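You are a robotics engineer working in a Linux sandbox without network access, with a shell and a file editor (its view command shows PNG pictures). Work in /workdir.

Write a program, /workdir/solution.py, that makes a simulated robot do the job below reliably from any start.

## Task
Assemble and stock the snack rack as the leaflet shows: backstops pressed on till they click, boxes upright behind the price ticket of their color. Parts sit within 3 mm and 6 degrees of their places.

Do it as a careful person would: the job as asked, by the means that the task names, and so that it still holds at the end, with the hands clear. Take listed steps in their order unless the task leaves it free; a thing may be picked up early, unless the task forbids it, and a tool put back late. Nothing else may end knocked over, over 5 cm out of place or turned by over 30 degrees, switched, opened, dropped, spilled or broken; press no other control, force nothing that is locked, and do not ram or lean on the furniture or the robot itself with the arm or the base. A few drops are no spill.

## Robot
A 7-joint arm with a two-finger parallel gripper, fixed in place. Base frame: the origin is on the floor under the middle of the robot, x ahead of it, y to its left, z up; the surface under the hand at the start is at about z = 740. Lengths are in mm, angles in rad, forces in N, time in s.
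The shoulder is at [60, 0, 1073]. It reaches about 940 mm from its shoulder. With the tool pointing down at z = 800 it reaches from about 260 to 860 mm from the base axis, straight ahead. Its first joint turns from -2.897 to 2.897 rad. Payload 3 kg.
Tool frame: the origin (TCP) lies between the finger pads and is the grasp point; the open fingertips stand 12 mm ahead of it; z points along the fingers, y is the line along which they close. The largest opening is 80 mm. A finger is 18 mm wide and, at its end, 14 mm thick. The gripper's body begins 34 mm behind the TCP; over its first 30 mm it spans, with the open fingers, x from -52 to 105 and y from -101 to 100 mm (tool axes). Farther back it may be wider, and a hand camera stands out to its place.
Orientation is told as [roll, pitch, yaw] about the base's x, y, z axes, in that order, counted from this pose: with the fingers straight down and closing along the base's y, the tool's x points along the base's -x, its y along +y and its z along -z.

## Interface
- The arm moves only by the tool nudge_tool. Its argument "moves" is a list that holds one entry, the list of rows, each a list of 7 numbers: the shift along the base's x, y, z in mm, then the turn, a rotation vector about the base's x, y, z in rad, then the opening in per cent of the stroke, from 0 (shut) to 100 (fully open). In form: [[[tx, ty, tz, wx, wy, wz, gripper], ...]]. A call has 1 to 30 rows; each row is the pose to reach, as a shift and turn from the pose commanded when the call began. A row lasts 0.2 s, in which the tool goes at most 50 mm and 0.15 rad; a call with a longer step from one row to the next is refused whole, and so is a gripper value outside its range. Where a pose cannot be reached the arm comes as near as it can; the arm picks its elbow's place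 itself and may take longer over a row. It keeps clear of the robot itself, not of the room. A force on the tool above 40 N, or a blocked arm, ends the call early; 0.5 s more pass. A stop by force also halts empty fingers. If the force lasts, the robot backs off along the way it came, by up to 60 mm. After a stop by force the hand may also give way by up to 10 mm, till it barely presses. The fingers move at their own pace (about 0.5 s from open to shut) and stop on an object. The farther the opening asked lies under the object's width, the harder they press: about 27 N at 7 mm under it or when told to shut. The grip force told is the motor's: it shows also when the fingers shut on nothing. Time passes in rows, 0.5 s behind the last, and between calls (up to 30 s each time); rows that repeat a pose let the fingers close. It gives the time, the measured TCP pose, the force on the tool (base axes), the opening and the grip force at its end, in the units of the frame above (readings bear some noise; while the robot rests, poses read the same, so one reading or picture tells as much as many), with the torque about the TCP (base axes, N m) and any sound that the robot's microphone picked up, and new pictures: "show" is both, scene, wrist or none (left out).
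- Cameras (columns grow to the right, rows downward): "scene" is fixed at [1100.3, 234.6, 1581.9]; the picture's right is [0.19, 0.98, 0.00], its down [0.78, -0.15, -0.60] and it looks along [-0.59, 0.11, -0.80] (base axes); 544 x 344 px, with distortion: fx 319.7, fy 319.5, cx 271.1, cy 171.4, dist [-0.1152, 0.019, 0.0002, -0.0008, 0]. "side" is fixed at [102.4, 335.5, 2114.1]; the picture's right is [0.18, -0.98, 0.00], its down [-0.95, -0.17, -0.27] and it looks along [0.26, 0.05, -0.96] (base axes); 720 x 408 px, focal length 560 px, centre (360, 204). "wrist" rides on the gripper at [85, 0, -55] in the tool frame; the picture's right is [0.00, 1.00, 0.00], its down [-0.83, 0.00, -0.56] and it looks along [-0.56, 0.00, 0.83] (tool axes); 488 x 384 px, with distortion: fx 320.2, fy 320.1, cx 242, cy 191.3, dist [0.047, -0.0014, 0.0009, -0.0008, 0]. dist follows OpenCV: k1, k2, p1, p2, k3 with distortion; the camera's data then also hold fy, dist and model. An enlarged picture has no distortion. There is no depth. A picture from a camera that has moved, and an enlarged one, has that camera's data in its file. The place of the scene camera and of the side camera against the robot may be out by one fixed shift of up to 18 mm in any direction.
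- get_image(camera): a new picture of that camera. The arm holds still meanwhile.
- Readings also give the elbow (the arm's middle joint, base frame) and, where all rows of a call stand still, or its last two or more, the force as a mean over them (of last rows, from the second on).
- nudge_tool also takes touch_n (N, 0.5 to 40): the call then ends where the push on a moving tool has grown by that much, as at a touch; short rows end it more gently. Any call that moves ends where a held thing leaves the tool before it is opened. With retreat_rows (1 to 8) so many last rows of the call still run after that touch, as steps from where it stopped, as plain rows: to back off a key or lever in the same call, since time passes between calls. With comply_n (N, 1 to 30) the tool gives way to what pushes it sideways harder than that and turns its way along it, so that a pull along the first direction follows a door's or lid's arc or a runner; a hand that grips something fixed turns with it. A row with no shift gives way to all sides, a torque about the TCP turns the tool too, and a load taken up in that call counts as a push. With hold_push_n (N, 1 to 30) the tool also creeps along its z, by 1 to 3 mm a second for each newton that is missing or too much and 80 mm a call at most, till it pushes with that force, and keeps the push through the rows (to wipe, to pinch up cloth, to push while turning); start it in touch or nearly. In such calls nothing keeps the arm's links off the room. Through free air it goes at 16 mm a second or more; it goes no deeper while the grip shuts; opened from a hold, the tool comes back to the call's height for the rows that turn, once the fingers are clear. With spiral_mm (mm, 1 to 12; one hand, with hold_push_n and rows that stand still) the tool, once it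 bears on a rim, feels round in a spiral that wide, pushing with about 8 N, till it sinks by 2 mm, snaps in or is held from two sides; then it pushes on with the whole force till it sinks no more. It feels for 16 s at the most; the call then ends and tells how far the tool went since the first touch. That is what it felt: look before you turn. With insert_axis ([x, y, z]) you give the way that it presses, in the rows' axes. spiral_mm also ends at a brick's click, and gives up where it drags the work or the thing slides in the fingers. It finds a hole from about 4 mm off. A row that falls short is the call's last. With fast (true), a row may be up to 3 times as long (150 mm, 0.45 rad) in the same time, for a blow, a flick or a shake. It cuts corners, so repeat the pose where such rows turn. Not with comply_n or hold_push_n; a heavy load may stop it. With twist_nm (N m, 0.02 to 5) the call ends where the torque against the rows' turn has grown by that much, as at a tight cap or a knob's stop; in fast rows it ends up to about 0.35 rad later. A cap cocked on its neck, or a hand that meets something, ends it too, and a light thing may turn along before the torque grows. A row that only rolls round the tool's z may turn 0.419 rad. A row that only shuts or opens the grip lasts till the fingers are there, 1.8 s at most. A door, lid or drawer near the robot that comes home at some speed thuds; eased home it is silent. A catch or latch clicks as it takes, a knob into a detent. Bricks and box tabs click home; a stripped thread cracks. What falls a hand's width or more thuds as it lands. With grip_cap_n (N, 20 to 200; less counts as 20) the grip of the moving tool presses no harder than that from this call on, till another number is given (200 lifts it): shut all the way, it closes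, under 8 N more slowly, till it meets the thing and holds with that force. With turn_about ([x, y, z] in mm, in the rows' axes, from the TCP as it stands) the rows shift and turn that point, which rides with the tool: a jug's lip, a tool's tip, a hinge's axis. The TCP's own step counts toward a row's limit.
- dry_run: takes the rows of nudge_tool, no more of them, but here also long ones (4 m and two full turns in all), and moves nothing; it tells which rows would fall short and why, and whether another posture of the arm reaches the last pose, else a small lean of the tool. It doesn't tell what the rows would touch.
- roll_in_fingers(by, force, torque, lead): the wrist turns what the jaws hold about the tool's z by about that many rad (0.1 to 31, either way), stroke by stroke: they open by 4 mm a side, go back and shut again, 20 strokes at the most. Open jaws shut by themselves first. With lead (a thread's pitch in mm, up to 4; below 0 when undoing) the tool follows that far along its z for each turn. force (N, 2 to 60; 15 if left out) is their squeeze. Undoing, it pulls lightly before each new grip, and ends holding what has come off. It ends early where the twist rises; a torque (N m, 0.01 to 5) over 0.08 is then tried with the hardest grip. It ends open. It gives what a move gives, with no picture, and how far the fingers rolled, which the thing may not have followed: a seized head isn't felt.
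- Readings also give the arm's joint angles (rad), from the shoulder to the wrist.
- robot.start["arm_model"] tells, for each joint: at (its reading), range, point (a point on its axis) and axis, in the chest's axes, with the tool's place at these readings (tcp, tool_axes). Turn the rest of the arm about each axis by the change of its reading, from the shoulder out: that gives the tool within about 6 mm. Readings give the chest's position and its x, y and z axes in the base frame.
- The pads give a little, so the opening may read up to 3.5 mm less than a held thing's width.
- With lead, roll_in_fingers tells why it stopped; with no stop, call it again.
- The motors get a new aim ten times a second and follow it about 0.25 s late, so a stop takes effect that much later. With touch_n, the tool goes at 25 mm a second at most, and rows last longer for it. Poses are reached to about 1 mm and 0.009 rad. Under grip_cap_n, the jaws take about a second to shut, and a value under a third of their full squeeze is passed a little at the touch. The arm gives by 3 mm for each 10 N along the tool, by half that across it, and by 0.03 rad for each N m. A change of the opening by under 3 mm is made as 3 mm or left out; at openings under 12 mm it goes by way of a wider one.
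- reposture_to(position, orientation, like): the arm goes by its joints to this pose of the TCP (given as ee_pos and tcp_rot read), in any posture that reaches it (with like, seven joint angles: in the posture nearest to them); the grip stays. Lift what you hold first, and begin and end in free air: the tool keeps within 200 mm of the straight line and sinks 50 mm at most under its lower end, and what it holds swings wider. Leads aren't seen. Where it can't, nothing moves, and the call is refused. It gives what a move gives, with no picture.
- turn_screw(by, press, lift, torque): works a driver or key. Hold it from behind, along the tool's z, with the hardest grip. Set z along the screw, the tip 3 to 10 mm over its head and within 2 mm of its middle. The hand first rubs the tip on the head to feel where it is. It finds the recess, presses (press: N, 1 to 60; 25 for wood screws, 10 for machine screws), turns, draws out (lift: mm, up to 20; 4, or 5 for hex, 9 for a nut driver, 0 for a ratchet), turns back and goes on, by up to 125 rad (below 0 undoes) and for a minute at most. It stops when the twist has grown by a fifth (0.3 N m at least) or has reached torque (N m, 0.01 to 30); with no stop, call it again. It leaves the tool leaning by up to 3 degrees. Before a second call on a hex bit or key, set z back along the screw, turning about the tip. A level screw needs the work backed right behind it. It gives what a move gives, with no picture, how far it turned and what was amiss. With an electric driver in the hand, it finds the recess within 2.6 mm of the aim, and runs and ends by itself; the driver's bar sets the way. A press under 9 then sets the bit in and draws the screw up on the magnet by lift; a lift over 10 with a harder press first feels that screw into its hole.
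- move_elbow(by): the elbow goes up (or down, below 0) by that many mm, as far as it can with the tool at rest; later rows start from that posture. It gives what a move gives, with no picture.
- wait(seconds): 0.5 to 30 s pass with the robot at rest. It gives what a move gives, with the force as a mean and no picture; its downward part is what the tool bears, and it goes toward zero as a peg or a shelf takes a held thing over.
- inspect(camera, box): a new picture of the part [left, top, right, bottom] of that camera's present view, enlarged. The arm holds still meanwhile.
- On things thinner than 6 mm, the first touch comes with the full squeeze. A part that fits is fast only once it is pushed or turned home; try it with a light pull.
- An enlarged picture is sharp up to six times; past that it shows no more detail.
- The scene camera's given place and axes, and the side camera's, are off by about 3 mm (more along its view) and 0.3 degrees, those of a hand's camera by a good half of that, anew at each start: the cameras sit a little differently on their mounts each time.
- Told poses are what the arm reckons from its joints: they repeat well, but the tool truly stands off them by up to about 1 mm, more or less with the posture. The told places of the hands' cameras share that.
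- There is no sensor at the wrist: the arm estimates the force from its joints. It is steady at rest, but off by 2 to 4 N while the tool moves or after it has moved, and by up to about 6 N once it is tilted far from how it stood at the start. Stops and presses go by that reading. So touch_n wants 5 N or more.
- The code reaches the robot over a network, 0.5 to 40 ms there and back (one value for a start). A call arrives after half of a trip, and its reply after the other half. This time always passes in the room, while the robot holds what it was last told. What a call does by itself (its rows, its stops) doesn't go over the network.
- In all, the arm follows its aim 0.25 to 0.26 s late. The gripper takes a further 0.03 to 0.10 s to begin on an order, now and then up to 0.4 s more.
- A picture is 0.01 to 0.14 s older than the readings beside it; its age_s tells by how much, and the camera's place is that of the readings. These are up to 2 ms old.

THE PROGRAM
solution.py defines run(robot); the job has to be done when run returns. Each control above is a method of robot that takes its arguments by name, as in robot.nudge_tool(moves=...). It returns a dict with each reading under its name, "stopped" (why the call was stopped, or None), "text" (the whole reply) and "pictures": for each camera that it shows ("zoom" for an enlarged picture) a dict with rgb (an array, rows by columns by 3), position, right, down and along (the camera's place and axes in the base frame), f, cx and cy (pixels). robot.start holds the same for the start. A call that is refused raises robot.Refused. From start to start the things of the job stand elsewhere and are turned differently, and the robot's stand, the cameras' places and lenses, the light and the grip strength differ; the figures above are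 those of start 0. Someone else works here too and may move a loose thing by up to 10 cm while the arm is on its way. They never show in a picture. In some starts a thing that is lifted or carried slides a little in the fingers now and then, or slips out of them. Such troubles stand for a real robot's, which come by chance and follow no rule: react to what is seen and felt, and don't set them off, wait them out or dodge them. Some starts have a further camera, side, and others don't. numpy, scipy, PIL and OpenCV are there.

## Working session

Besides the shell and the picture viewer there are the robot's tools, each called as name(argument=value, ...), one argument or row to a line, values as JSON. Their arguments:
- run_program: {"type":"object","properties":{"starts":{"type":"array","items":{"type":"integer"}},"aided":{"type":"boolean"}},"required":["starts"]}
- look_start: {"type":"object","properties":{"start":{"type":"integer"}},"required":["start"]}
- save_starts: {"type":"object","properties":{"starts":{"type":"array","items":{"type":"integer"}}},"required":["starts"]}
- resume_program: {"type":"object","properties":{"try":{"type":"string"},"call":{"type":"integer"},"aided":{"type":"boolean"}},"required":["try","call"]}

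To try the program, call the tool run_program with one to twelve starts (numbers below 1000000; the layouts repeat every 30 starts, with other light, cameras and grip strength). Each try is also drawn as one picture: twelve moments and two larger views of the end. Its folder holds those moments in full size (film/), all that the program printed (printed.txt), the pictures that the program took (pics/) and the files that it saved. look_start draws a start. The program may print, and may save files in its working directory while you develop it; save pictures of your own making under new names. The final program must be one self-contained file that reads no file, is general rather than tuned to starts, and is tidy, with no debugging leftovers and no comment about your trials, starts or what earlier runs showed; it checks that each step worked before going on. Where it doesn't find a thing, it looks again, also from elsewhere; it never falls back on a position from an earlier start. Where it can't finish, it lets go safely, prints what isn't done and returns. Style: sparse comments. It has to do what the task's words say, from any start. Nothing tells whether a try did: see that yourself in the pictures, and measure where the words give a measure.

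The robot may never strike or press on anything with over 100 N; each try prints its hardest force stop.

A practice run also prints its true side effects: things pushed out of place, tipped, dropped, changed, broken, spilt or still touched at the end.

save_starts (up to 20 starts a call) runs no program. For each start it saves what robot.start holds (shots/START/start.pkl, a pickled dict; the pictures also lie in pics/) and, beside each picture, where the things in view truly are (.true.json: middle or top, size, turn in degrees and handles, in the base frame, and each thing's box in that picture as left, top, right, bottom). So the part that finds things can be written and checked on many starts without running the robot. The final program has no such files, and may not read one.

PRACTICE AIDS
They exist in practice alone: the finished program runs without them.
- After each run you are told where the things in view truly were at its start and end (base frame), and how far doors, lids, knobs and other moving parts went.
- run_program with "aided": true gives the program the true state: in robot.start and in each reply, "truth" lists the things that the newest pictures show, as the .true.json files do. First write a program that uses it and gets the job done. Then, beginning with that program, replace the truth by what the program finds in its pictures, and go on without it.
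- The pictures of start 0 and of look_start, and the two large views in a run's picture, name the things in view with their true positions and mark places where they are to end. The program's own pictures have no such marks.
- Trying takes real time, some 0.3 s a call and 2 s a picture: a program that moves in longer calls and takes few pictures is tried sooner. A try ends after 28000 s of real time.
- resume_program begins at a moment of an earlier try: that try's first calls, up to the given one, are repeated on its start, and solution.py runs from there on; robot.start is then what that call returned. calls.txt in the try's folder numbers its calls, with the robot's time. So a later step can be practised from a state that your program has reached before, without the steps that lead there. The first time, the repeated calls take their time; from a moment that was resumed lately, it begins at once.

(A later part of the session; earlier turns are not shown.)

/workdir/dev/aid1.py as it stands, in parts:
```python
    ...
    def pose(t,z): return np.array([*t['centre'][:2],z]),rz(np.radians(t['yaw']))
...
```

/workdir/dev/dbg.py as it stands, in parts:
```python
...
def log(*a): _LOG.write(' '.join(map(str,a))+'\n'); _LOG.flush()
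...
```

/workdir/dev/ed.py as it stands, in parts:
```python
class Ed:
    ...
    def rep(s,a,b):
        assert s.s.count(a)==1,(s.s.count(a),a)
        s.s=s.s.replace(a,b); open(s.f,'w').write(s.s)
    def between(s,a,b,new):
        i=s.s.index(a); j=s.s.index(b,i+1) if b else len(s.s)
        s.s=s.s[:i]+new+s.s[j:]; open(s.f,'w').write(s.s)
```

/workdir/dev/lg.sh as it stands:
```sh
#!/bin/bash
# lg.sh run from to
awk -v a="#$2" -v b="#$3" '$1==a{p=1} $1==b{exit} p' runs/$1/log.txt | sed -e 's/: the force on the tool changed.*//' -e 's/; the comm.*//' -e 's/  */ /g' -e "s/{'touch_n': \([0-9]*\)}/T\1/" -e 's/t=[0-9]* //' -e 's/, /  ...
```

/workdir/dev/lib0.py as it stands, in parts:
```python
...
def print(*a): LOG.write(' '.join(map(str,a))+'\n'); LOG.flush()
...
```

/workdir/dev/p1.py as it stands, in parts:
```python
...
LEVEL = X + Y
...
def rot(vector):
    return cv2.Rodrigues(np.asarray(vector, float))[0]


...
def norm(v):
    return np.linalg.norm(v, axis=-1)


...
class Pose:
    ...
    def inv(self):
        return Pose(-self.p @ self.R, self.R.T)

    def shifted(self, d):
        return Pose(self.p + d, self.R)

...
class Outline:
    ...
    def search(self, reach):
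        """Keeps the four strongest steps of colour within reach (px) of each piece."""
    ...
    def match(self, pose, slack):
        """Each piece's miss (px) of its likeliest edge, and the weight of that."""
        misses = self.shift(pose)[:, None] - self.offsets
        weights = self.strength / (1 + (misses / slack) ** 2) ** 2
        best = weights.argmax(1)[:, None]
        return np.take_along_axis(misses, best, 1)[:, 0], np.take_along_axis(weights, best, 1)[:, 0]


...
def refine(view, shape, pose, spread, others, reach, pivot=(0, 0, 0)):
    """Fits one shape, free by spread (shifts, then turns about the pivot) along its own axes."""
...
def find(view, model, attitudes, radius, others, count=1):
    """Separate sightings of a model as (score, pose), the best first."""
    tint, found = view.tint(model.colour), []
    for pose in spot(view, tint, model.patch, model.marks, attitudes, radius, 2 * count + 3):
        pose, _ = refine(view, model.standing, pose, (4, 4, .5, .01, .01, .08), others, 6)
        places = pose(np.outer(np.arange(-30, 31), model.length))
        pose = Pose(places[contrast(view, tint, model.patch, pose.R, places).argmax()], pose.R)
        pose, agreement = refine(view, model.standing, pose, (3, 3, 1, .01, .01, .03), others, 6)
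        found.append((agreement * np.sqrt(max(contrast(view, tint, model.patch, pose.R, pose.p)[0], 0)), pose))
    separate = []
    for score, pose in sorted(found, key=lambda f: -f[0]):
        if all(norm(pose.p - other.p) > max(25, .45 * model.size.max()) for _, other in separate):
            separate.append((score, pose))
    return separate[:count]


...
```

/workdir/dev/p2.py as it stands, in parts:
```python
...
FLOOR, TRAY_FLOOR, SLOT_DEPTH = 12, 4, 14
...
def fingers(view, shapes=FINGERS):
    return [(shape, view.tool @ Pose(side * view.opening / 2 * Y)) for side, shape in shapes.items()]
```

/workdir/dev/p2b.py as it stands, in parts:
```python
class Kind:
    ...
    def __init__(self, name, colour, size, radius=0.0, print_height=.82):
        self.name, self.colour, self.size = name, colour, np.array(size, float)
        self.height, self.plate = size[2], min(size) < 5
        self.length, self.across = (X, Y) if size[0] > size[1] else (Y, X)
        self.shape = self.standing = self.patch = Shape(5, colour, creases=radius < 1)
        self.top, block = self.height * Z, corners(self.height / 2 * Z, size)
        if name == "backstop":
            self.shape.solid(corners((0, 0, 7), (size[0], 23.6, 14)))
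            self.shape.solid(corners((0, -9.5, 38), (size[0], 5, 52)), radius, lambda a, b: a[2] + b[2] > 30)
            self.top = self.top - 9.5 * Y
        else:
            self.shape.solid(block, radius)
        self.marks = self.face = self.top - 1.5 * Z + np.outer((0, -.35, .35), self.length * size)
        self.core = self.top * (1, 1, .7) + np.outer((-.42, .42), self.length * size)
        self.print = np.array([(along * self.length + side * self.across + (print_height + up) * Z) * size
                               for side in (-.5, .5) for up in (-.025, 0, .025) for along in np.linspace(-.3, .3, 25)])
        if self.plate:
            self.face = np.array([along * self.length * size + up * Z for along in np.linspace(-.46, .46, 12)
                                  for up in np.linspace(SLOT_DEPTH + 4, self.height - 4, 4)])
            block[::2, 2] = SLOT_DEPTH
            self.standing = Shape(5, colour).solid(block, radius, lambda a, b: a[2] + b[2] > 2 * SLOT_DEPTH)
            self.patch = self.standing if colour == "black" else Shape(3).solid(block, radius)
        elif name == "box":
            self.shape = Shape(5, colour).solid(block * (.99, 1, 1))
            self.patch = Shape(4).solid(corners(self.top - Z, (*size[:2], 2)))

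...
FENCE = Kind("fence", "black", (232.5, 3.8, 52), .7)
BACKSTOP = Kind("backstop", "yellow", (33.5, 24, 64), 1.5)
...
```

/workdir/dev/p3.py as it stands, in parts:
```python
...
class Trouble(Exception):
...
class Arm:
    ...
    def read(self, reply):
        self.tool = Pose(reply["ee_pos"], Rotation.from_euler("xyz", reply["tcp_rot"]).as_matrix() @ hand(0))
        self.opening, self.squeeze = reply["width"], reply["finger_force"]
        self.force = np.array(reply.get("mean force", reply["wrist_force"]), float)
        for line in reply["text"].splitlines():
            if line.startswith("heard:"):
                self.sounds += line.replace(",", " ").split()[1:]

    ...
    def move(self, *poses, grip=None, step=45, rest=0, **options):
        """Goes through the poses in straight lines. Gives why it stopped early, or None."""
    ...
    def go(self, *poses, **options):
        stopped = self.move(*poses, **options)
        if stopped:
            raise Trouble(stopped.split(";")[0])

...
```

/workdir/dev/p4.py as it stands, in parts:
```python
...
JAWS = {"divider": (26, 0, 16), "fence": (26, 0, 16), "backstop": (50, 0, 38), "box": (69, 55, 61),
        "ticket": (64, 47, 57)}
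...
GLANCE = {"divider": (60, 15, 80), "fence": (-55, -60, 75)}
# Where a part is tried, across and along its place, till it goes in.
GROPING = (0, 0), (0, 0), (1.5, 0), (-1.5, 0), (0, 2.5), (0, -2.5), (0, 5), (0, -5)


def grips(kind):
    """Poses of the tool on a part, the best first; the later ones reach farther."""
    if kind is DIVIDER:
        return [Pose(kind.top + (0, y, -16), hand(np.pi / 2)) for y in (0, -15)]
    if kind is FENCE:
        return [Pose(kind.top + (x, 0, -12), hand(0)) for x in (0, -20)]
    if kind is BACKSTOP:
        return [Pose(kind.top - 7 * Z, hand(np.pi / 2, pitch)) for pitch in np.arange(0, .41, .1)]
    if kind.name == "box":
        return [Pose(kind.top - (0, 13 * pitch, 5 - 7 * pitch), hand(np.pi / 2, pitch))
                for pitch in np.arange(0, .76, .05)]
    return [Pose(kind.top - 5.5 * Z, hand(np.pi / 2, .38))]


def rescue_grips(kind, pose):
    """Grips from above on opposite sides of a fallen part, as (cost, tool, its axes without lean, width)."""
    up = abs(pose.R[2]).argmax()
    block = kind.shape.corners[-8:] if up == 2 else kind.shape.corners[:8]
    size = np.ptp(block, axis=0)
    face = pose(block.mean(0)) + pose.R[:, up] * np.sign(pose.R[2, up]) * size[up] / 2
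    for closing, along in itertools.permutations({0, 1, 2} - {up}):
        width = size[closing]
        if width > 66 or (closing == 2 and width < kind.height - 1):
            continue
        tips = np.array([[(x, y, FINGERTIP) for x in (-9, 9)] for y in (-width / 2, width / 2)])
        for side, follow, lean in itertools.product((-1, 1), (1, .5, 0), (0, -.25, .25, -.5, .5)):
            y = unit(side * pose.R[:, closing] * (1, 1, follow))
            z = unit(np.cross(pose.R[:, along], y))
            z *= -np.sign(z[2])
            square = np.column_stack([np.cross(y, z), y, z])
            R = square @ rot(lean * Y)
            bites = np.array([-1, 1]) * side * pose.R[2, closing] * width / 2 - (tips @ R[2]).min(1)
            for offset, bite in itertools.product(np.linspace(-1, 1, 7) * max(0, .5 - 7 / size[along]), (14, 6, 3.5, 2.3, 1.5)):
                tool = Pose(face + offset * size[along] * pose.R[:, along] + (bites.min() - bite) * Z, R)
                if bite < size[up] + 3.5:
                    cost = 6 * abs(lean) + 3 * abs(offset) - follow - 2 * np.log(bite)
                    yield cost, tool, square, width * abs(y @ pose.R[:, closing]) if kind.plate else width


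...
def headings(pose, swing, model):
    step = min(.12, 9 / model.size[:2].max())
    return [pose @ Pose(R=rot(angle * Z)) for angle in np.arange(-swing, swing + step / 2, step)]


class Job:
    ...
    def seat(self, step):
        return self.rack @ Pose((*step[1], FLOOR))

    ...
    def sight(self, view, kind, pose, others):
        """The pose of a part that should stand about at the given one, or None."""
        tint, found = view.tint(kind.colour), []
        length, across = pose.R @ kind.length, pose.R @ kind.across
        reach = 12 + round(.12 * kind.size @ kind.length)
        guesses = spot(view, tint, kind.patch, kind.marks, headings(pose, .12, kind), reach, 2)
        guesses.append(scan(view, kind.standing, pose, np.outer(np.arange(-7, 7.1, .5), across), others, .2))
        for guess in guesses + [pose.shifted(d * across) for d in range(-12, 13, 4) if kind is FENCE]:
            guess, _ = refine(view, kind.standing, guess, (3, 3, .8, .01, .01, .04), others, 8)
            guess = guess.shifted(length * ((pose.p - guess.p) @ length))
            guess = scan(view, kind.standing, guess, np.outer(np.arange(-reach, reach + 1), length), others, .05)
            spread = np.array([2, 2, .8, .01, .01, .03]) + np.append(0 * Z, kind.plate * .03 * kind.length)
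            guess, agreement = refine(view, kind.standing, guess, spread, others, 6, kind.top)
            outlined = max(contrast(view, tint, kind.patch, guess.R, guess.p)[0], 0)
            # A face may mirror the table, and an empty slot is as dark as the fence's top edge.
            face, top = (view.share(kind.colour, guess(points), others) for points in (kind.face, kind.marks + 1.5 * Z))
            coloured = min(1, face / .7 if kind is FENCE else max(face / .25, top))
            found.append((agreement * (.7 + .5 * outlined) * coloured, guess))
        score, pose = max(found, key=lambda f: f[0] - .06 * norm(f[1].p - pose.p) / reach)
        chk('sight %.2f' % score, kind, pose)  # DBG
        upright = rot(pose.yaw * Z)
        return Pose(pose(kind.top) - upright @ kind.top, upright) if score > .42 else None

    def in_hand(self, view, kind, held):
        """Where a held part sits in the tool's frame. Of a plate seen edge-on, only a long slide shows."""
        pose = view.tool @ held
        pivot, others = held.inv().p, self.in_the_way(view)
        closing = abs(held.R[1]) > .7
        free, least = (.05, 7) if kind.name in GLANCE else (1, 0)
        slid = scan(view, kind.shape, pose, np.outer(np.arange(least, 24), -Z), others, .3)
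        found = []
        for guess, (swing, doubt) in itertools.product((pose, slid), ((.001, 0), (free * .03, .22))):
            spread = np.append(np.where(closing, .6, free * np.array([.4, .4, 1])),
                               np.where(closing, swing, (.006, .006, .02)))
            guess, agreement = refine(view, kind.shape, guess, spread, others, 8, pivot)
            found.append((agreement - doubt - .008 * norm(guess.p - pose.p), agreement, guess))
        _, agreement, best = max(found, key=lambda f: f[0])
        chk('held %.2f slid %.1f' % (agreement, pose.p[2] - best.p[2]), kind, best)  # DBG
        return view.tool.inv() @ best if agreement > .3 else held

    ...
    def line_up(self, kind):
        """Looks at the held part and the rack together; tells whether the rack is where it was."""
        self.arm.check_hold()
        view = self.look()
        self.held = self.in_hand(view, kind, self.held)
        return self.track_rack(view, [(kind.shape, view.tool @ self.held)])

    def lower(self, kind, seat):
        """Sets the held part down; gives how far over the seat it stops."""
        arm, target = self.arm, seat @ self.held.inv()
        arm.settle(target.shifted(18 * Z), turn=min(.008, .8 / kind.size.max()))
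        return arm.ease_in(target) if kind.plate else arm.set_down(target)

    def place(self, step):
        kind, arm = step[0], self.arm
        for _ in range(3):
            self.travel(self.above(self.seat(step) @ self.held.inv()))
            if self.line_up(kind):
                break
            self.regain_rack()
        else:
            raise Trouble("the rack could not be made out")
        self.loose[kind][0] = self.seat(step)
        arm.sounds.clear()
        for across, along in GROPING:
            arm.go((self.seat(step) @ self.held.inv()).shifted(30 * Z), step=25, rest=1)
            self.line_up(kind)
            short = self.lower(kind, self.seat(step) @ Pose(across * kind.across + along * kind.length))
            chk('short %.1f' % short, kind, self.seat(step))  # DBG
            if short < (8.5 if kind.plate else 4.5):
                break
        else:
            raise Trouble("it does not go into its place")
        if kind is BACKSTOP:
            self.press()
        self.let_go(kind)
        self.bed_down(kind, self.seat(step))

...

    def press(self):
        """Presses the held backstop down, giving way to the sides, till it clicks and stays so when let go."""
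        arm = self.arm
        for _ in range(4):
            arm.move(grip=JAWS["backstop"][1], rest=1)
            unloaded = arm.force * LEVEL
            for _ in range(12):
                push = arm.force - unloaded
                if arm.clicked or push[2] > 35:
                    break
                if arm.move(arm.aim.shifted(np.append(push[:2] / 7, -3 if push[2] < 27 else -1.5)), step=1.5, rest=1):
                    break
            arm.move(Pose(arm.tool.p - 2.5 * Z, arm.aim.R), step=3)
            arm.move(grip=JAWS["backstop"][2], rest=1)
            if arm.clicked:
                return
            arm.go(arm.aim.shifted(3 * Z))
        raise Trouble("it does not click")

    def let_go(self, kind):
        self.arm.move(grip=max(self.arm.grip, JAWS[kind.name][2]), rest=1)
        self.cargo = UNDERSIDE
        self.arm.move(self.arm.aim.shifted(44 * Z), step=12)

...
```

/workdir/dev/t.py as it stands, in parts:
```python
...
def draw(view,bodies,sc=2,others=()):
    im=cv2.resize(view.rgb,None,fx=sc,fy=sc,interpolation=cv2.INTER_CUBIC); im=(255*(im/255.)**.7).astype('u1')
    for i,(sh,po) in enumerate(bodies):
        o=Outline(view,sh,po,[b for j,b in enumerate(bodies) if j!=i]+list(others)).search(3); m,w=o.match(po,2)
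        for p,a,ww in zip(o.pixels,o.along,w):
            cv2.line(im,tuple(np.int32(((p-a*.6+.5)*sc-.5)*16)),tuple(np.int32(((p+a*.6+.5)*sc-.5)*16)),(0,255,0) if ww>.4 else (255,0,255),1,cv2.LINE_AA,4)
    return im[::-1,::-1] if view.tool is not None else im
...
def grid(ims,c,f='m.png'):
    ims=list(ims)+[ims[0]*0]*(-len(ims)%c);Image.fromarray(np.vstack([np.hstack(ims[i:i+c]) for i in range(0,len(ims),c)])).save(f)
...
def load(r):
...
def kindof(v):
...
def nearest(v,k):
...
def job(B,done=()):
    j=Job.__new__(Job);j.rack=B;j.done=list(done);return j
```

```bash
cd /workdir; grep -v '^      #' runs/024_start105/log.txt | grep 'backstop\|TROUB\|AGAIN' | grep -v 'fallen?' | sed 's/  */ /g' | cut -c1-110 | sed -n 14,50p; bash dev/lg.sh 024_start108 722 754 | cut -c1-125
```

```text
 sight 0.94 backstop [277.7 562.5 774.5] yaw -59.5 tilt 0.5
 held 0.84 slid -0.4 backstop [277.3 562.4 820. ] yaw -59.5 tilt 0.1
 held 0.84 slid 0.2 backstop [633.6 446.4 905.1] yaw -41.8 tilt 0.1
 held 0.80 slid -0.1 backstop [633.8 446.4 813.1] yaw -41.6 tilt 0.2
 short 1.0 backstop [633.7 446.4 783.4] yaw -41.9 tilt 0.0
 sight 0.96 backstop [633.5 446.4 783.2] yaw -41.7 tilt 0.4
STEP backstop yellow (80, 57)
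 sight 0.69 backstop [319.2 486. 775.5] yaw -49.9 tilt 0.5
 sight 0.72 backstop [320.3 488.4 774.3] yaw -41.7 tilt 0.5
 held 0.43 slid 0.8 backstop [320.7 488.1 818.3] yaw -41.7 tilt 0.1
 held 0.44 slid -0.1 backstop [693.3 392.7 904.2] yaw -41.4 tilt 0.1
 held 0.50 slid 0.1 backstop [693. 393.1 812.6] yaw -41.7 tilt 0.2
 short 6.7 backstop [693.2 393. 783.4] yaw -41.9 tilt 0.0
 held 0.51 slid 0.1 backstop [692.8 392.7 812.6] yaw -41.7 tilt 0.2
 short 6.4 backstop [693.2 393. 783.4] yaw -41.9 tilt 0.0
 held 0.49 slid 0.1 backstop [692.9 392.6 812.8] yaw -41.9 tilt 0.2
 short 6.8 backstop [693.3 393. 783.4] yaw -41.9 tilt 0.0
 held 0.53 slid -0.7 backstop [693. 393.1 814. ] yaw -42.0 tilt 0.3
 short 8.5 backstop [693.3 393. 783.4] yaw -41.9 tilt 0.0
 held 0.57 slid 0.0 backstop [693.6 392.7 813.6] yaw -41.9 tilt 0.4
 short 8.3 backstop [693.3 393. 783.4] yaw -41.9 tilt 0.0
 held 0.54 slid -0.3 backstop [693.5 392.8 814.1] yaw -42.1 tilt 0.4
 short 8.7 backstop [693.3 393. 783.4] yaw -41.9 tilt 0.0
 held 0.54 slid -0.0 backstop [693. 392.9 813.2] yaw -41.6 tilt 0.2
 short 8.7 backstop [693.3 393. 783.4] yaw -41.9 tilt 0.0
 held 0.55 slid -0.0 backstop [692.7 393.3 813.5] yaw -41.7 tilt 0.3
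 short 14.2 backstop [693.2 393. 783.4] yaw -41.9 tilt 0.0
TROUBLE it does not go into its place
AGAIN do it does not go into its place
STEP backstop yellow (80, 57)
 sight 0.80 backstop [321.7 486.9 773.6] yaw -53.5 tilt 0.3
 sight 0.84 backstop [320.9 485.4 773.9] yaw -57.1 tilt 0.4
 held 0.63 slid 0.4 backstop [320.4 485.3 818.3] yaw -57.0 tilt 0.2
 held 0.64 slid 0.0 backstop [693.2 392.5 904.3] yaw -42.1 tilt 0.2
 held 0.67 slid -0.7 backstop [693.3 391.8 813.6] yaw -42.2 tilt 0.2
 short 3.5 backstop [693.3 392.9 783.4] yaw -41.9 tilt 0.0
 sight 0.95 backstop [693.3 392.6 783.1] yaw -43.1 tilt 0.3
 #722 1 [ -0.2 0.3 -12. ] g0.0 [610.0 570.4 832.7] F [2.9 4.2 10.7] w 33.3 40.0 
 #723 1 [-1.3 -0.7 -4.3] g0.0 [609.9 570.8 832.2] F [4.0 3.2 16.4] w 33.3 39.3 
 #724 1 [-1.2 -0.9 -4. ] g0.0 [606.2 568.7 818.8] F [0.9 2.1 1.7] w 33.3 40.1 
 #725 1 [1.2 0.4 4.7] g0.0 [607.0 568.3 821.9] F [-0.7 -0.1 -0.5] w 33.0 39.1 
 #726 3 [ 0. 0. -14.] g0.0 T7 [607.4 568.8 810.5] F [-0.4 -0.4 3.2] w 32.8 38.3 
 #727 7 [ 0. 0. -8.] g0.0 T7 [608.1 569.2 802.3] F [1.5 0.7 2.8] w 32.8 38.7 
 short -5.7 backstop [615.7 574.8 783.2] yaw -48.8 tilt 0.0
 #728 2 [0. 0. 0.] g0.0 [607.5 568.7 801.8] F [1.1 0.4 3.9] w 32.8 38.1 
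 #729 4 [ 0. 0. -3.] g0.0 [608.1 568.6 800.1] F [1.3 -1.8 5.4] w 32.8 38.2 
 #730 4 [ 0. -0.3 -3. ] g0.0 [608.7 568.3 799.0] F [2.9 -0.7 6.9] w 32.8 38.5 
 #731 4 [ 0.3 -0.2 -3. ] g0.0 [608.7 568.6 798.6] F [1.0 -2.3 11.3] w 32.8 38.0 
 #732 4 [-0. -0.4 -3. ] g0.0 [609.0 568.6 798.5] F [0.0 -5.0 15.6] w 32.8 37.8 
 #733 4 [-0.2 -0.8 -3. ] g0.0 [609.0 568.8 798.3] F [-0.5 -2.8 19.3] w 32.8 37.8 
 #734 4 [-0.2 -0.5 -3. ] g0.0 [609.1 569.0 798.0] F [-3.5 -6.6 24.5] w 32.8 37.9 
 #735 4 [-0.7 -1. -3. ] g0.0 [609.1 569.2 797.8] F [-0.4 -3.6 26.4] w 32.8 38.3 
 #736 4 [-0.2 -0.6 -3. ] g0.0 [609.1 569.3 797.6] F [-1.8 -4.6 30.0] w 32.8 37.9 
 #737 3 [-0.4 -0.7 -1.5] g0.0 [609.1 569.4 797.5] F [-1.6 -3.3 31.1] w 32.8 37.5 
 #738 3 [-0.4 -0.5 -1.5] g0.0 [610.9 567.4 793.4] F [1.3 0.9 3.2] w 32.8 37.9 ['stopped in row 2: the force on the tool passe
 #739 1 [ 0. 0. -2.5] g0.0 [611.3 567.8 793.1] F [0.6 -1.6 7.1] w 32.8 38.2 
 #740 2 [0. 0. 0.] g38.0 [611.2 567.6 793.3] F [1.4 -0.7 1.1] w 37.7 0.1 
 #741 1 [0. 0. 3.] g38.0 [611.3 567.4 793.5] F [1.5 -1.2 3.5] w 37.7 0.0 
 #742 2 [0. 0. 0.] g0.0 [610.8 567.6 793.7] F [0.7 1.6 3.2] w 0.0 30.6 
 #743 4 [ 0. 0. -3.] g0.0 [611.1 567.7 793.4] F [0.5 1.8 7.1] w 0.0 31.3 
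 #744 4 [-0.1 0.1 -3. ] g0.0 [611.4 567.8 793.3] F [1.6 1.6 9.7] w 0.0 31.1 
 #745 4 [ 0.1 0.1 -3. ] g0.0 [612.3 568.6 792.8] F [1.2 1.0 12.6] w 0.0 30.8 
 #746 4 [ 0. 0. -3.] g0.0 [612.7 569.2 792.4] F [1.7 1.1 16.9] w 0.0 30.9 
 #747 4 [ 0.1 0. -3. ] g0.0 [613.2 569.7 792.0] F [2.4 1.0 19.6] w 0.0 31.4 
 #748 4 [ 0.2 0. -3. ] g0.0 [613.7 570.0 791.7] F [2.2 1.6 23.7] w 0.0 31.0 
 #749 4 [ 0.2 0.1 -3. ] g0.0 [614.3 570.9 791.2] F [2.0 1.6 26.6] w 0.0 31.1 
 #750 4 [ 0.1 0.1 -3. ] g0.0 [614.8 571.3 791.0] F [2.1 1.7 31.0] w 0.0 31.0 
 #751 3 [ 0.1 0.1 -1.5] g0.0 [615.3 571.5 790.7] F [2.4 2.1 32.1] w 0.0 31.5 
 #752 3 [ 0.2 0.2 -1.5] g0.0 [615.7 570.2 782.8] F [-0.8 -2.6 2.2] w 0.0 0.1 ['stopped in row 3: the force on the tool passed
 #753 1 [ 0. 0. -2.5] g0.0 [616.1 571.1 782.9] F [-1.4 -4.5 5.8] w 0.0 0.1 
```

```bash
cd /workdir; python3 - <<'E'
import re,numpy as np
for l in open('runs/024_start108/log.txt'):
    m=re.search(r'#(\d+) .*F \[(.*?)\]',l)
    if m and 230<int(m[1])<724:
        F=np.array(eval(m[2]))
        if np.linalg.norm(F)>7 or 'heard' in l: print(re.sub(' +',' ',l)[:150].strip())
    elif l.startswith(('TROUBLE','rack?')) or 'track 0.1' in l: print(l.strip()[:80])
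    if m and int(m[1])>724: break
E
```

```text
rack? 0.3561537892662506 [604.46 427.83 740.4 ]
TROUBLE it does not go into its place
TROUBLE stopped in row 4: the held thing left the tool
#232 t=329 1 [ 0. 0. -4.7] g0.0 {'touch_n': 9} [578.8, 515.2, 816.3] F [-1.5, -1.9, 7.8] w 34.1 39.4
#258 t=353 4 [ 0.1 -0.2 -3. ] g0.0 [578.1, 520.4, 798.4] F [0.7, -2.4, 10.4] w 0.0 30.6
#259 t=355 4 [ 0. -0.4 -3. ] g0.0 [578.3, 520.5, 798.4] F [-0.1, -2.0, 15.0] w 0.0 30.5
#260 t=356 4 [-0.1 -0.3 -3. ] g0.0 [579.3, 520.8, 798.2] F [0.6, -3.4, 20.2] w 0.0 30.1
#261 t=357 4 [ 0. -0.5 -3. ] g0.0 [579.3, 520.8, 798.2] F [0.1, -2.8, 25.1] w 0.0 31.4
#262 t=359 4 [-0.1 -0.4 -3. ] g0.0 [579.8, 521.0, 798.2] F [-0.2, -2.6, 29.0] w 0.0 30.6
#263 t=360 3 [-0.1 -0.4 -1.5] g0.0 [580.3, 521.3, 798.2] F [-0.4, -2.7, 31.9] w 0.0 30.5
#264 t=361 3 [-0.1 -0.4 -1.5] g0.0 [580.1, 521.2, 798.2] F [-0.9, -2.3, 33.4] w 0.0 31.2
#265 t=362 3 [-0.2 -0.3 -1.5] g0.0 [579.5, 520.9, 798.3] F [-0.9, -3.3, 36.9] w 0.0 30.7
#266 t=364 7 [ 2.9 3.5 20.3] g0.0 [579.5, 521.1, 798.6] F [1.3, -2.3, 6.9] w 0.0 31.0
#267 t=365 2 [0. 0. 0.] g38.0 [581.7, 518.8, 799.6] F [5.3, -5.2, 3.6] w 37.2 0.0
#268 t=366 1 [0. 0. 3.] g38.0 [581.7, 518.8, 799.6] F [5.3, -5.2, 3.6] w 37.2 0.1
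#271 t=370 4 [-0.1 0.1 -3. ] g0.0 [580.3, 521.4, 798.4] F [1.6, -2.2, 8.3] w 0.0 29.7
#272 t=371 4 [-0.1 -0.2 -3. ] g0.0 [581.1, 521.6, 798.3] F [1.1, -1.7, 12.6] w 0.0 29.5
#273 t=373 4 [-0.2 -0.2 -3. ] g0.0 [581.6, 521.8, 798.3] F [2.2, -3.0, 17.3] w 0.0 29.9
#274 t=374 4 [-0. -0.4 -3. ] g0.0 [581.8, 521.9, 798.2] F [1.1, -1.6, 21.4] w 0.0 29.0
#275 t=375 4 [-0.2 -0.2 -3. ] g0.0 [582.2, 522.2, 797.9] F [1.5, -2.3, 24.6] w 0.0 29.7
#276 t=376 4 [-0.1 -0.3 -3. ] g0.0 [583.6, 522.6, 798.2] F [2.4, -1.9, 28.7] w 0.0 30.2
#277 t=378 3 [-0. -0.2 -1.5] g0.0 [583.7, 522.6, 798.1] F [2.3, -1.4, 31.7] w 0.0 29.6
#278 t=379 3 [-0. -0.1 -1.5] g0.0 [583.8, 522.7, 798.1] F [2.6, -1.3, 33.0] w 0.0 29.2
#279 t=380 3 [ 0. -0.1 -1.5] g0.0 [584.7, 523.4, 798.1] F [3.4, -0.4, 34.2] w 0.0 29.8
#280 t=381 3 [ 0.1 0. -1.5] g0.0 [585.4, 523.8, 798.1] F [4.8, -0.7, 37.4] w 0.0 29.7
#290 t=395 4 [-0.1 -0.1 -3. ] g0.0 [585.6, 524.3, 784.2] F [-2.1, -4.9, 7.7] w 0.0 30.4
#291 t=396 4 [-0.4 -0.5 -3. ] g0.0 [585.7, 524.3, 784.1] F [-0.4, -3.6, 10.2] w 0.0 30.9
#292 t=397 4 [-0.1 -0.3 -3. ] g0.0 [585.8, 524.6, 783.7] F [-1.2, -4.3, 14.8] w 0.0 31.1
#293 t=399 4 [-0.2 -0.4 -3. ] g0.0 [585.9, 524.8, 783.5] F [-3.6, -7.1, 19.3] w 0.0 31.5
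#294 t=400 4 [-0.6 -0.8 -3. ] g0.0 [585.8, 524.9, 783.3] F [-1.2, -3.7, 22.7] w 0.0 31.1
#295 t=401 4 [-0.2 -0.4 -3. ] g0.0 [585.9, 525.1, 783.1] F [-3.0, -5.1, 26.0] w 0.0 31.1
#296 t=403 4 [-0.5 -0.6 -3. ] g0.0 [585.8, 525.7, 783.2] F [-2.4, -4.5, 30.0] w 0.0 31.2
#297 t=404 7 [ 2.7 4.7 18.1] g0.0 [586.1, 525.6, 784.5] F [-2.6, -5.6, 6.7] w 0.0 30.9
#301 t=414 4 [ 0. 0. -3.] g0.0 [586.1, 526.1, 784.7] F [-1.4, -5.2, 7.0] w 0.0 31.4
#302 t=415 4 [-0.4 -0.3 -3. ] g0.0 [586.2, 526.3, 784.4] F [-0.5, -5.1, 11.2] w 0.0 31.3
#303 t=416 4 [-0.3 -0.2 -3. ] g0.0 [586.2, 526.4, 784.3] F [-0.8, -4.4, 14.0] w 0.0 30.8
#304 t=418 4 [-0.3 -0.1 -3. ] g0.0 [586.3, 526.8, 783.9] F [-3.4, -7.0, 19.1] w 0.0 31.1
#305 t=419 4 [-0.7 -0.5 -3. ] g0.0 [586.3, 527.1, 783.6] F [-2.4, -6.0, 23.1] w 0.0 31.3
#306 t=420 4 [-0.5 -0.4 -3. ] g0.0 [586.3, 527.3, 783.4] F [-1.1, -5.0, 27.0] w 0.0 30.9
#307 t=422 3 [-0.3 -0.2 -1.5] g0.0 [586.3, 527.4, 783.3] F [-1.8, -5.6, 28.7] w 0.0 30.3
#308 t=423 3 [-0.4 -0.3 -1.5] g0.0 [586.3, 527.5, 783.2] F [-1.5, -3.8, 29.9] w 0.0 30.7
#309 t=424 3 [-0.4 -0.1 -1.5] g0.0 [586.3, 527.6, 783.1] F [-0.7, -4.4, 32.4] w 0.0 30.8
#310 t=425 3 [-0.3 -0.1 -1.5] g0.0 [586.3, 527.6, 783.1] F [-1.7, -5.8, 34.0] w 0.0 31.2
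#311 t=426 3 [-0.4 -0.3 -1.5] g0.0 [586.4, 527.8, 782.9] F [-2.9, -7.5, 35.8] w 0.0 31.2
#312 t=428 8 [ 4.6 4.7 22.2] g0.0 [586.5, 527.2, 784.5] F [-1.0, -6.4, 8.6] w 0.0 31.4
TROUBLE it does not click
#316 t=437 4 [ 0. 0. 44.] g38.0 [585.6, 526.9, 819.2] F [-0.3, -0.2, -16.0] w 30.2 0.1
track 0.12 base [600.1 427.1 779.5] yaw -47.0 tilt 0.0
rack? 0.12858754031931602 [601.84 458.77 739.32]
rack? 0.38515854741873295 [625.09 477.1  739.56]
#722 t=1165 1 [ -0.2 0.3 -12. ] g0.0 [610.0, 570.4, 832.7] F [2.9, 4.2, 10.7] w 33.3 40.0
#723 t=1166 1 [-1.3 -0.7 -4.3] g0.0 [609.9, 570.8, 832.2] F [4.0, 3.2, 16.4] w 33.3 39.3
```

```bash
cd /workdir; cp dev/p4.py dev/p4_run024.py; cp dev/p1.py dev/p1_run024.py; cp dev/p2b.py dev/p2b_run024.py; cat dev/ed.py; cat dev/p2.py; nproc; cat > dev/t8.py <<'E'
# offline: sight / in_hand errors from disturbed guesses.  t8.py kinds runs...
import sys;exec(open('dev/t.py').read())
from multiprocessing import Pool
cv2.setNumThreads(1)
def one(r):
    V,B=load(r);rng=np.random.default_rng(1);out=[]
    for i,v in enumerate(V):
        if not v.step or not v.tags: continue
        k=kindof(v)
        if k.name not in sys.argv[1]: continue
        try: t=nearest(v,k)
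        except ValueError: continue
        j=job(B)
        if v.tags[0].startswith('sight'):
            g=t@Pose((*rng.normal(0,1.5,2),0),rot(rng.uniform(-1,1)*min(.14,5/k.size[:2].max())*Z))
            s=j.sight(v,k,g,fingers(v));q=float(OUT[-1].split()[1])
            if s is None: out.append((k.name,'sight',r,i,q,9,9,9,99));continue
            e=t.inv()@s;out.append((k.name,'sight',r,i,q,*e.p,np.degrees(e.yaw)))
        elif v.tags[0].startswith('held') and k.name!='divider' and k.name!='fence':
            h=v.tool.inv()@t; ty=np.arctan2(-v.tool.R[0,1],v.tool.R[1,1])-np.pi/2
            R=rot(ty*Z);g=Pose(t(k.top)-R@k.top,R)
            s=v.tool@j.in_hand(v,k,v.tool.inv()@g);q=float(OUT[-1].split()[1])
            e=t.inv()@s;out.append((k.name,'held',r,i,q,*e.p,np.degrees(e.yaw)))
    return out
with Pool(4) as p: O=sum(p.map(one,sys.argv[2:]),[])
for key in sorted({o[:2] for o in O}):
    S=[o for o in O if o[:2]==key];a=np.array([o[4:] for o in S]);bad=[o for o in S if abs(o[8])>2 or norm(o[5:7])>2.5]
    print(key,len(a),'q',np.percentile(a[:,0],(0,5,50)),'med',np.median(a[:,1:],0),'p90',np.percentile(abs(a[:,1:]),90,0),'bad',len(bad))
    for o in bad[:6]: print('   ',o[2],o[3],np.array(o[4:]))
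E
OMP_NUM_THREADS=1 python3 dev/t8.py backstop runs/015_* runs/016_*
```

```text
class Ed:
    def __init__(s,f): s.f='/workdir/dev/'+f; s.s=open(s.f).read()
    def rep(s,a,b):
        assert s.s.count(a)==1,(s.s.count(a),a)
        s.s=s.s.replace(a,b); open(s.f,'w').write(s.s)
    def between(s,a,b,new):
        i=s.s.index(a); j=s.s.index(b,i+1) if b else len(s.s)
        s.s=s.s[:i]+new+s.s[j:]; open(s.f,'w').write(s.s)


# ---------------------------------------------------------------- the kit (mm; x to the right, y to the rear)

FLOOR, TRAY_FLOOR, SLOT_DEPTH = 12, 4, 14
LANES = {"red": -80, "green": 0, "blue": 80}


def rack_shape():
    shape = Shape(8).solid(corners((0, 0, 6), (252, 170, 12)), 2.8, lambda a, b: a[2] + b[2] > 1)
    top = FLOOR + SLOT_DEPTH - .2
    shape.slot(0, -45.2, FLOOR, top, 240, 10.8, 1.4)
    for x in LANES.values():
        shape.slot(x, -73.2, FLOOR, top, 56.8, 9.4, 1.4)
        shape.solid(corners((x, 57, 16.8), (19.8, 9.8, 9.6)), edges=lambda a, b: a[2] + b[2] > 25)
    for side in (-1, 1):
        shape.slot(40 * side, 17.7, FLOOR, top, 9.8, 117, 1.4)
        wall = corners((120.6 * side, 18.8, 20), (4.6, 115.6, 16))
        wall[1::2, 2] = 51.5, 81.5, 51.5, 81.5
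        shape.solid(wall, 1.2, lambda a, b: a[2] + b[2] > 25)
    return shape


def finger_shape(side):
    shape = Shape().solid(corners((0, 6.5 * side, 2.5), (20, 16, 16.5)), edges=None)
    shank = corners((0, 8 * side, -22), (22, 16, 36))
    shank[::2, 1] += side * np.where(abs(shank[::2, 1]) > 8, 28, 10)
    return shape.solid(shank, edges=None)


def pad_shape(side):
    out, shape = side * Y, Shape(2)
    for a, b, bright in (((9, 9, -4), (9, 9, 9), out), ((9, 1, -4.9), (9, 7, -4.9), -Z),
                         ((9, 1, 9.8), (9, 8, 9.8), Z), ((7, 8, -4.9), (-7, 8, -4.9), out)):
        shape.line(a * (X + out + Z), b * (X + out + Z), X, X, bright)
    return shape


class Base:
    colour, size, length = "grey", np.array([252, 170, 81]), X
    shape = standing = patch = rack_shape()
    marks = np.array([(0, 0, 12), (-80, 25, 12), (80, 25, 12), (-105, -60, 12), (105, -60, 12)], float)


FINGERS = {side: finger_shape(side) for side in (-1, 1)}
PADS = {side: pad_shape(side) for side in (-1, 1)}


def fingers(view, shapes=FINGERS):
    return [(shape, view.tool @ Pose(side * view.opening / 2 * Y)) for side, shape in shapes.items()]
2
('backstop', 'held') 230 q [0.49 0.6  0.81] med [-0.07  0.09 -0.88  0.04] p90 [1.06 0.4  1.73 0.93] bad 18
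    runs/015_start20 33 [ 0.49  1.12  0.05 -0.92 -9.78]
    runs/015_start20 34 [ 0.56  1.98  0.07 -1.28 -9.94]
    runs/015_start20 35 [  0.53   1.94   0.06  -0.95 -10.11]
    runs/015_start28 25 [ 0.74 -0.98  0.16  0.14  3.28]
    runs/015_start28 26 [ 0.65 -0.92  0.38  0.05  3.84]
    runs/015_start28 27 [ 0.72 -1.07  0.17 -0.4   4.2 ]
('backstop', 'sight') 90 q [0.44 0.72 0.93] med [-0.21  0.32 -0.95 -0.09] p90 [1.28 1.16 1.33 9.3 ] bad 19
    runs/015_start17 18 [ 0.79  1.43 -0.85 -0.82 -5.82]
    runs/015_start20 19 [  0.81   0.65  -0.08  -0.82 -10.89]
    runs/015_start20 24 [ 0.74 -1.31  0.51 -0.92  8.7 ]
    runs/015_start20 26 [ 0.79 -1.28  0.3  -0.96 10.24]
    runs/015_start20 31 [  0.69   1.56  -1.14  -0.7  -11.25]
    runs/015_start20 32 [ 0.44 -0.9  -4.53  0.31 -8.53]
```

```bash
cd /workdir; cat > /tmp/e.py <<'E'
import sys;sys.path.insert(0,'/workdir/dev')
from ed import Ed
e=Ed('p2b.py')
e.rep('''        if self.plate:
            self.face = np.array([along * self.length * size + up * Z for along in np.linspace(-.46, .46, 12)
                                  for up in np.linspace(SLOT_DEPTH + 4, self.height - 4, 4)])
''','''        if name != "box":
            self.face = self.top * LEVEL + [along * self.length * size + up * Z for along in np.linspace(-.46, .46, 12)
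                                            for up in np.linspace(SLOT_DEPTH + 4, self.height - 4, 4)]
        if self.plate:
''')
e.rep('''        self.shape = self.standing = self.patch''','''        # How freely a fit may turn it: short edges pull but weakly.
        self.spin = 8 if name == "backstop" else 1
        self.shape = self.standing = self.patch''')
e=Ed('p2.py')
e.rep('colour, size, length = "grey", np.array([252, 170, 81]), X','colour, size, length, spin = "grey", np.array([252, 170, 81]), X, 1')
e=Ed('p1.py')
e.rep('(4, 4, .5, .01, .01, .08), others, 6)','(4, 4, .5, .01, .01, .08 * model.spin), others, 6)')
e.rep('(3, 3, 1, .01, .01, .03), others, 6)','(3, 3, 1, .01, .01, .03 * model.spin), others, 6)')
e=Ed('p4.py')
e.rep('(3, 3, .8, .01, .01, .04), others, 8)','(3, 3, .8, .01, .01, .04 * kind.spin), others, 8)')
e.rep('np.array([2, 2, .8, .01, .01, .03]) + np.append(0 * Z, kind.plate * .03 * kind.length)','np.append((2, 2, .8), (.01, .01, .03 * kind.spin) + kind.plate * .03 * kind.length)')
e.rep('(.006, .006, .02)))','(.006, .006, .02 * kind.spin)))')
E
python3 /tmp/e.py; OMP_NUM_THREADS=1 python3 dev/t8.py backstop runs/015_* runs/016_*
```

```text
('backstop', 'held') 230 q [0.67 0.76 0.81] med [-0.12  0.09 -0.88  0.19] p90 [0.88 0.4  1.74 1.07] bad 3
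    runs/015_start20 20 [ 0.74 -0.13  0.43  0.29  2.56]
    runs/015_start20 22 [ 0.7   1.11  0.33 -0.09 -2.25]
    runs/015_start27 19 [ 0.77  0.63  0.41 -0.62  2.1 ]
('backstop', 'sight') 90 q [0.86 0.92 0.94] med [-0.23  0.56 -0.93 -0.06] p90 [0.7  1.3  1.34 0.65] bad 0
```

```bash
cd /workdir; cat > /tmp/e.py <<'E'
import sys;sys.path.insert(0,'/workdir/dev')
from ed import Ed
e=Ed('p4.py')
e.rep('''# Where a part is tried, across and along its place, till it goes in.
GROPING = (0, 0), (0, 0), (1.5, 0), (-1.5, 0), (0, 2.5), (0, -2.5), (0, 5), (0, -5)
''','')
e.rep('''def rescue_grips(''','''def gropes(kind):
    """Offsets from its place at which a part is tried till it goes in."""
    across, along = 1.5 * kind.across, (2.5 if kind.name in GLANCE else 1) * kind.length
    return [Pose(), Pose()] + [Pose(side * offset) for offset in (across, along, 2 * along) for side in (1, -1)]


def rescue_grips(''')
e.rep('''        for across, along in GROPING:
            arm.go((self.seat(step) @ self.held.inv()).shifted(30 * Z), step=25, rest=1)
            self.line_up(kind)
            short = self.lower(kind, self.seat(step) @ Pose(across * kind.across + along * kind.length))
''','''        for offset in gropes(kind):
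            arm.go((self.seat(step) @ self.held.inv()).shifted(30 * Z), step=5, rest=1, touch_n=18)
            self.line_up(kind)
            short = self.lower(kind, self.seat(step) @ offset)
''')
e.rep('''        for across, along in GROPING:
            short = self.lower(kind, self.source @ Pose(across * kind.across + along * kind.length))
''','''        for offset in gropes(kind):
            short = self.lower(kind, self.source @ offset)
''')
e.rep('''            self.press()
''','''            self.press(self.seat(step) @ self.held.inv())
''')
e.between('    def press(self):','    def let_go(','''    def press(self, home):
        """Presses the held backstop down, giving way to the sides, till it clicks and stays so when let go."""
        arm = self.arm
        for _ in range(3):
            arm.move(grip=JAWS["backstop"][1], rest=1)
            unloaded = arm.force * LEVEL
            for _ in range(12):
                push = arm.force - unloaded
                on_stud = arm.holding and norm(arm.tool.p - home.p) < 6
                if arm.clicked or push[2] > 35 or not on_stud:
                    break
                if arm.move(arm.aim.shifted(np.append(push[:2] / 7, -3 if push[2] < 27 else -1.5)), step=1.5, rest=1):
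                    break
            arm.move(Pose(arm.tool.p - 2.5 * on_stud * Z, arm.aim.R), step=3)
            if not (on_stud or arm.clicked):
                raise Trouble("it does not sit on its stud")
            arm.move(grip=JAWS["backstop"][2], rest=1)
            if arm.clicked:
                return
            arm.go(arm.aim.shifted(3 * Z))
        raise Trouble("it does not click")

''')
e.rep('''            for offset, bite in itertools.product(np.linspace(-1, 1, 7) * max(0, .5 - 7 / size[along]), (14, 6, 3.5, 2.3, 1.5)):
''','''            offsets = np.linspace(-1, 1, 7) * max(0, .5 - 7 / size[along])
            for offset, bite in itertools.product(offsets, (14, 6, 3.5, 2.3, 1.5)):
''')
E
python3 /tmp/e.py; cat > dev/t7.py <<'E'
exec(open('dev/t.py').read())
import re
V,B=load('runs/024_start108');j=job(B)
n=0
for i,v in enumerate(V):
    if v.tags and v.tags[0].startswith('sight') and 'backstop' in v.tags[0] and n<16:
        n+=1
        g=v.tool@(Pose(45*Z)@grips(BACKSTOP)[0]).inv();g=Pose(g.p,rot(g.yaw*Z))
        s=j.sight(v,BACKSTOP,g,fingers(v));print(i,v.tags[0][:50],'->',OUT[-1],s and s.p,s and np.degrees(s.yaw).round(1))
# press travel in good runs
for r in sorted(glob.glob('runs/024_*')+glob.glob('runs/016_*')+glob.glob('runs/015_*')):
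    L=open(r+'/log.txt').read().split('\n');o=[]
    for i,l in enumerate(L):
        if re.match(r'\s+short \S+ backstop',l) and float(l.split()[1])<4.5 and '108' not in r:
            P=lambda l:np.array(eval(re.search(r'(\[[-\d., ]+\]) F',l)[1]))
            h=P(L[i-1])-float(l.split()[1])*Z;k=i+1;m=0;c=0;F=0
            while ' pic ' not in L[k] and '#' in L[k]:
                if 'g0.0' in L[k]: m=max(m,norm(P(L[k])-h));F=max(F,eval(re.search(r'F (\[.*?\])',L[k])[1])[2])
                c+='g38.0' in L[k] and 'g0.0' in L[k-1];k+=1
            o.append('%.1f/%d/%d'%(m,F,c))
    print(r[5:],*o,end=' | ')
E
python3 dev/t7.py
```

```text
26 sight 0.75 backstop [258.9 667.6 775.6] yaw -44.7  -> sight 0.92 [260.45 667.81 743.64] -51.8
37 sight 0.94 backstop [259.6 667.4 774.8] yaw -49.3  -> sight 0.94 [259.88 667.39 742.9 ] -50.3
52 sight 0.49 backstop [311.8 596.  776.6] yaw -66.5  -> sight 0.95 [315.58 598.89 742.74] -51.9
67 sight 0.00 backstop [584.7 530.1 783.3] yaw -46.7  -> sight 0.03 None None
99 sight 0.38 backstop [271.4 494.2 776.5] yaw -51.3  -> sight 0.76 [277.9  496.98 743.39] -57.6
131 sight 0.37 backstop [271.4 493.8 776.2] yaw -52.4  -> sight 0.77 [277.62 498.65 742.38] -44.9
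163 sight 0.77 backstop [278.  497.9 774.3] yaw -53.8  -> sight 0.79 [277.81 497.42 742.56] -56.6
191 sight 0.38 backstop [274.2 492.6 776.3] yaw -51.3  -> sight 0.78 [277.58 498.83 742.06] -44.8
226 sight 0.39 backstop [270.3 495.7 776.7] yaw -36.4  -> sight 0.76 [277.41 498.61 742.37] -45.9
255 sight 0.43 backstop [271.6 492.9 776.3] yaw -36.5  -> sight 0.78 [277.59 498.94 741.84] -44.9
284 sight 0.75 backstop [369.6 527.8 775.4] yaw -61.3  -> sight 0.95 [369.51 529.45 743.45] -51.6
301 sight 0.86 backstop [368.6 529.7 775.4] yaw -46.1  -> sight 0.81 [370.17 527.56 744.33] -65.8
316 sight 0.76 backstop [367.6 527.9 775.8] yaw -59.3  -> sight 0.94 [367.63 530.02 743.64] -47.3
344 sight 0.80 backstop [366.4 530.  775.6] yaw -43.0  -> sight 0.92 [367.38 530.02 743.8 ] -46.9
373 sight 0.78 backstop [366.  527.9 775.1] yaw -54.3  -> sight 0.94 [365.51 529.37 743.84] -43.5
398 sight 0.71 backstop [365.3 527.4 775.8] yaw -53.1  -> sight 0.93 [365.44 529.47 743.59] -43.5
015_start16 1.5/17/1 1.0/23/1 1.1/22/1 | 015_start17 1.6/26/1 1.3/17/1 1.1/18/1 | 015_start20 4.5/31/1 2.2/24/1 4.3/38/2 | 015_start21 1.3/27/1 0.8/19/1 2.9/14/1 | 015_start24 1.0/21/1 0.9/26/1 1.1/23/1 | 015_start26 1.1/25/1 0.9/19/1 1.7/23/1 | 015_start27 1.0/19/1 0.6/18/1 0.9/23/1 | 015_start28 0.8/23/1 3.3/9/1 4.3/35/2 | 015_start29 1.0/19/1 2.0/18/1 1.4/18/1 | 015_start35 1.3/27/1 4.6/36/2 1.4/23/1 | 015_start44 1.5/24/1 0.8/20/1 1.1/25/1 | 015_start49 2.0/23/1 1.2/25/1 1.7/24/1 | 016_start60 1.0/24/1 1.3/21/1 1.3/21/1 | 016_start61 1.3/21/1 0.8/25/1 0.9/24/1 | 016_start63 1.5/18/1 1.3/17/1 1.6/17/1 | 016_start66 1.1/23/1 0.9/20/1 0.7/20/1 | 016_start67 1.5/26/1 0.9/20/1 0.8/20/1 | 016_start70 1.4/23/1 1.0/21/1 1.9/36/4 1.2/15/1 | 016_start71 3.6/37/4 0.9/18/1 1.0/18/1 1.5/24/1 | 016_start73 1.3/20/1 0.9/24/1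 1.1/21/1 | 016_start75 1.3/19/1 4.7/35/2 1.0/23/1 | 016_start78 0.9/21/1 0.9/18/1 1.1/20/1 | 016_start82 1.0/21/1 1.1/20/1 1.0/20/1 | 016_start83 1.2/22/1 1.2/21/1 1.1/20/1 | 024_start100 0.9/22/1 1.0/22/1 1.0/20/1 | 024_start101 0.7/23/1 0.9/23/1 0.8/24/1 | 024_start102 1.0/23/1 0.9/23/1 0.9/25/1 | 024_start103 0.9/23/1 0.8/28/1 0.9/23/1 | 024_start104 0.8/23/1 0.6/23/1 0.7/26/1 | 024_start105 0.9/24/1 1.0/23/1 4.0/24/1 | 024_start106 1.0/26/1 1.0/24/1 0.8/18/1 | 024_start107 0.8/22/1 0.7/21/1 1.7/21/1 | 024_start108 | 024_start109 0.9/24/1 0.8/24/1 0.8/20/1 | 
```

```bash
cd /workdir; cat > /tmp/e.py <<'E'
import sys;sys.path.insert(0,'/workdir/dev')
from ed import Ed
e=Ed('p4.py')
e.rep('''        for guess in guesses + [pose.shifted(d * across) for d in range(-12, 13, 4) if kind is FENCE]:
''','''        if kind is FENCE:
            guesses += [pose.shifted(d * across) for d in range(-12, 13, 4)]
        if kind is BACKSTOP:
            guesses += headings(pose, .24, kind)
        for guess in guesses:
''')
E
python3 /tmp/e.py; python3 dev/t7.py | head -16 | cut -c1-8,55-; OMP_NUM_THREADS=1 python3 dev/t8.py backstop,box,ticket,divider,fence runs/016_*
```

```text
26 sight-> sight 0.93 [260.43 667.8  743.65] -51.7
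37 sight-> sight 0.94 [259.87 667.38 742.91] -50.3
52 sight-> sight 0.95 [315.58 598.89 742.74] -51.9
67 sight-> sight 0.03 None None
99 sight-> sight 0.76 [276.03 499.25 743.62] -35.0
131 sigh -> sight 0.78 [277.65 498.67 742.31] -44.8
163 sigh -> sight 0.79 [277.81 497.42 742.56] -56.6
191 sigh -> sight 0.78 [277.58 498.83 742.06] -44.8
226 sigh -> sight 0.81 [277.82 498.19 742.26] -51.1
255 sigh -> sight 0.79 [277.6  498.97 741.82] -44.7
284 sigh -> sight 0.95 [369.51 529.45 743.45] -51.6
301 sigh -> sight 0.81 [370.17 527.56 744.33] -65.8
316 sigh -> sight 0.94 [367.63 530.02 743.64] -47.3
344 sigh -> sight 0.92 [367.38 530.02 743.8 ] -46.9
373 sigh -> sight 0.94 [365.51 529.37 743.84] -43.5
398 sigh -> sight 0.93 [365.44 529.47 743.59] -43.5
('backstop', 'held') 114 q [0.69 0.78 0.81] med [-0.22  0.13 -0.91  0.29] p90 [0.92 0.39 1.48 1.06] bad 0
('backstop', 'sight') 43 q [0.92 0.93 0.94] med [-0.32  0.54 -1.   -0.22] p90 [0.64 1.1  1.33 0.66] bad 0
('box', 'held') 225 q [0.6  0.72 0.85] med [-0.18  0.1  -0.51 -0.03] p90 [0.98 0.55 1.23 0.62] bad 0
('box', 'sight') 79 q [0.9  0.91 0.94] med [-0.15 -0.48 -0.26 -0.07] p90 [0.91 1.19 0.74 0.42] bad 0
('divider', 'sight') 24 q [0.59 0.6  0.66] med [-0.25  0.67 -0.65 -0.01] p90 [1.25 1.29 0.83 0.57] bad 0
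('fence', 'sight') 12 q [0.61 0.65 0.77] med [-0.39 -0.7   0.03 -0.17] p90 [1.11 1.13 0.33 0.97] bad 1
    runs/016_start75 35 [ 0.61 -2.69  0.34  0.01  1.75]
('ticket', 'held') 112 q [0.6  0.68 0.76] med [-0.17  0.05 -0.27 -0.06] p90 [0.59 0.39 0.86 0.72] bad 0
('ticket', 'sight') 48 q [0.75 0.76 0.98] med [-0.08  0.16  0.12 -0.21] p90 [0.97 0.99 1.34 0.76] bad 0
```

```bash
cd /workdir; cat > dev/t7.py <<'E'
exec(open('dev/t.py').read())
V,B=load('runs/024_start108');j=job(B);ims=[]
for i in (99,163,301):
    v=V[i];kind=BACKSTOP;others=fingers(v)
    g=v.tool@(Pose(45*Z)@grips(BACKSTOP)[0]).inv();g=Pose(g.p,rot(g.yaw*Z))
    s=j.sight(v,BACKSTOP,g,fingers(v))
    ims.append(draw(v,[(kind.shape,s)])[200:560,330:690])
    for h in headings(g,.24,kind):
        a,_=refine(v, kind.standing, h, (3, 3, .8, .01, .01, .32), others, 8)
        b,q=refine(v, kind.standing, a, (2, 2, .8, .01, .01, .24), others, 6,kind.top)
        print(i,np.degrees([h.yaw,a.yaw,b.yaw]),round(q,2),b.p)
grid(ims,3)
E
python3 dev/t7.py
```

```text
99 [-58.43 -57.22 -57.62] 0.75 [277.98 497.15 743.67]
99 [-51.56 -57.27 -57.6 ] 0.75 [278.01 497.15 743.64]
99 [-44.68 -43.94 -44.45] 0.74 [276.94 498.55 742.48]
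99 [-37.81 -34.93 -35.06] 0.74 [275.92 499.35 743.62]
99 [-30.93 -34.8  -35.01] 0.74 [275.92 499.36 743.66]
163 [-58.43 -57.42 -57.46] 0.74 [277.87 497.28 742.99]
163 [-51.56 -56.53 -57.49] 0.74 [277.88 497.22 743.13]
163 [-44.68 -45.05 -45.21] 0.74 [277.09 498.74 742.12]
163 [-37.81 -35.04 -35.14] 0.74 [275.99 499.69 743.39]
163 [-30.93 -35.02 -35.09] 0.74 [276.01 499.71 743.33]
301 [-67.05 -63.71 -63.9 ] 0.48 [376.7  533.74 744.73]
301 [-60.18 -57.33 -57.26] 0.52 [377.19 535.3  744.19]
301 [-53.3  -46.59 -46.43] 0.54 [374.37 535.28 744.39]
301 [-46.43 -46.55 -46.47] 0.55 [374.35 535.26 744.4 ]
301 [-39.55 -46.49 -46.44] 0.55 [374.37 535.28 744.38]
```

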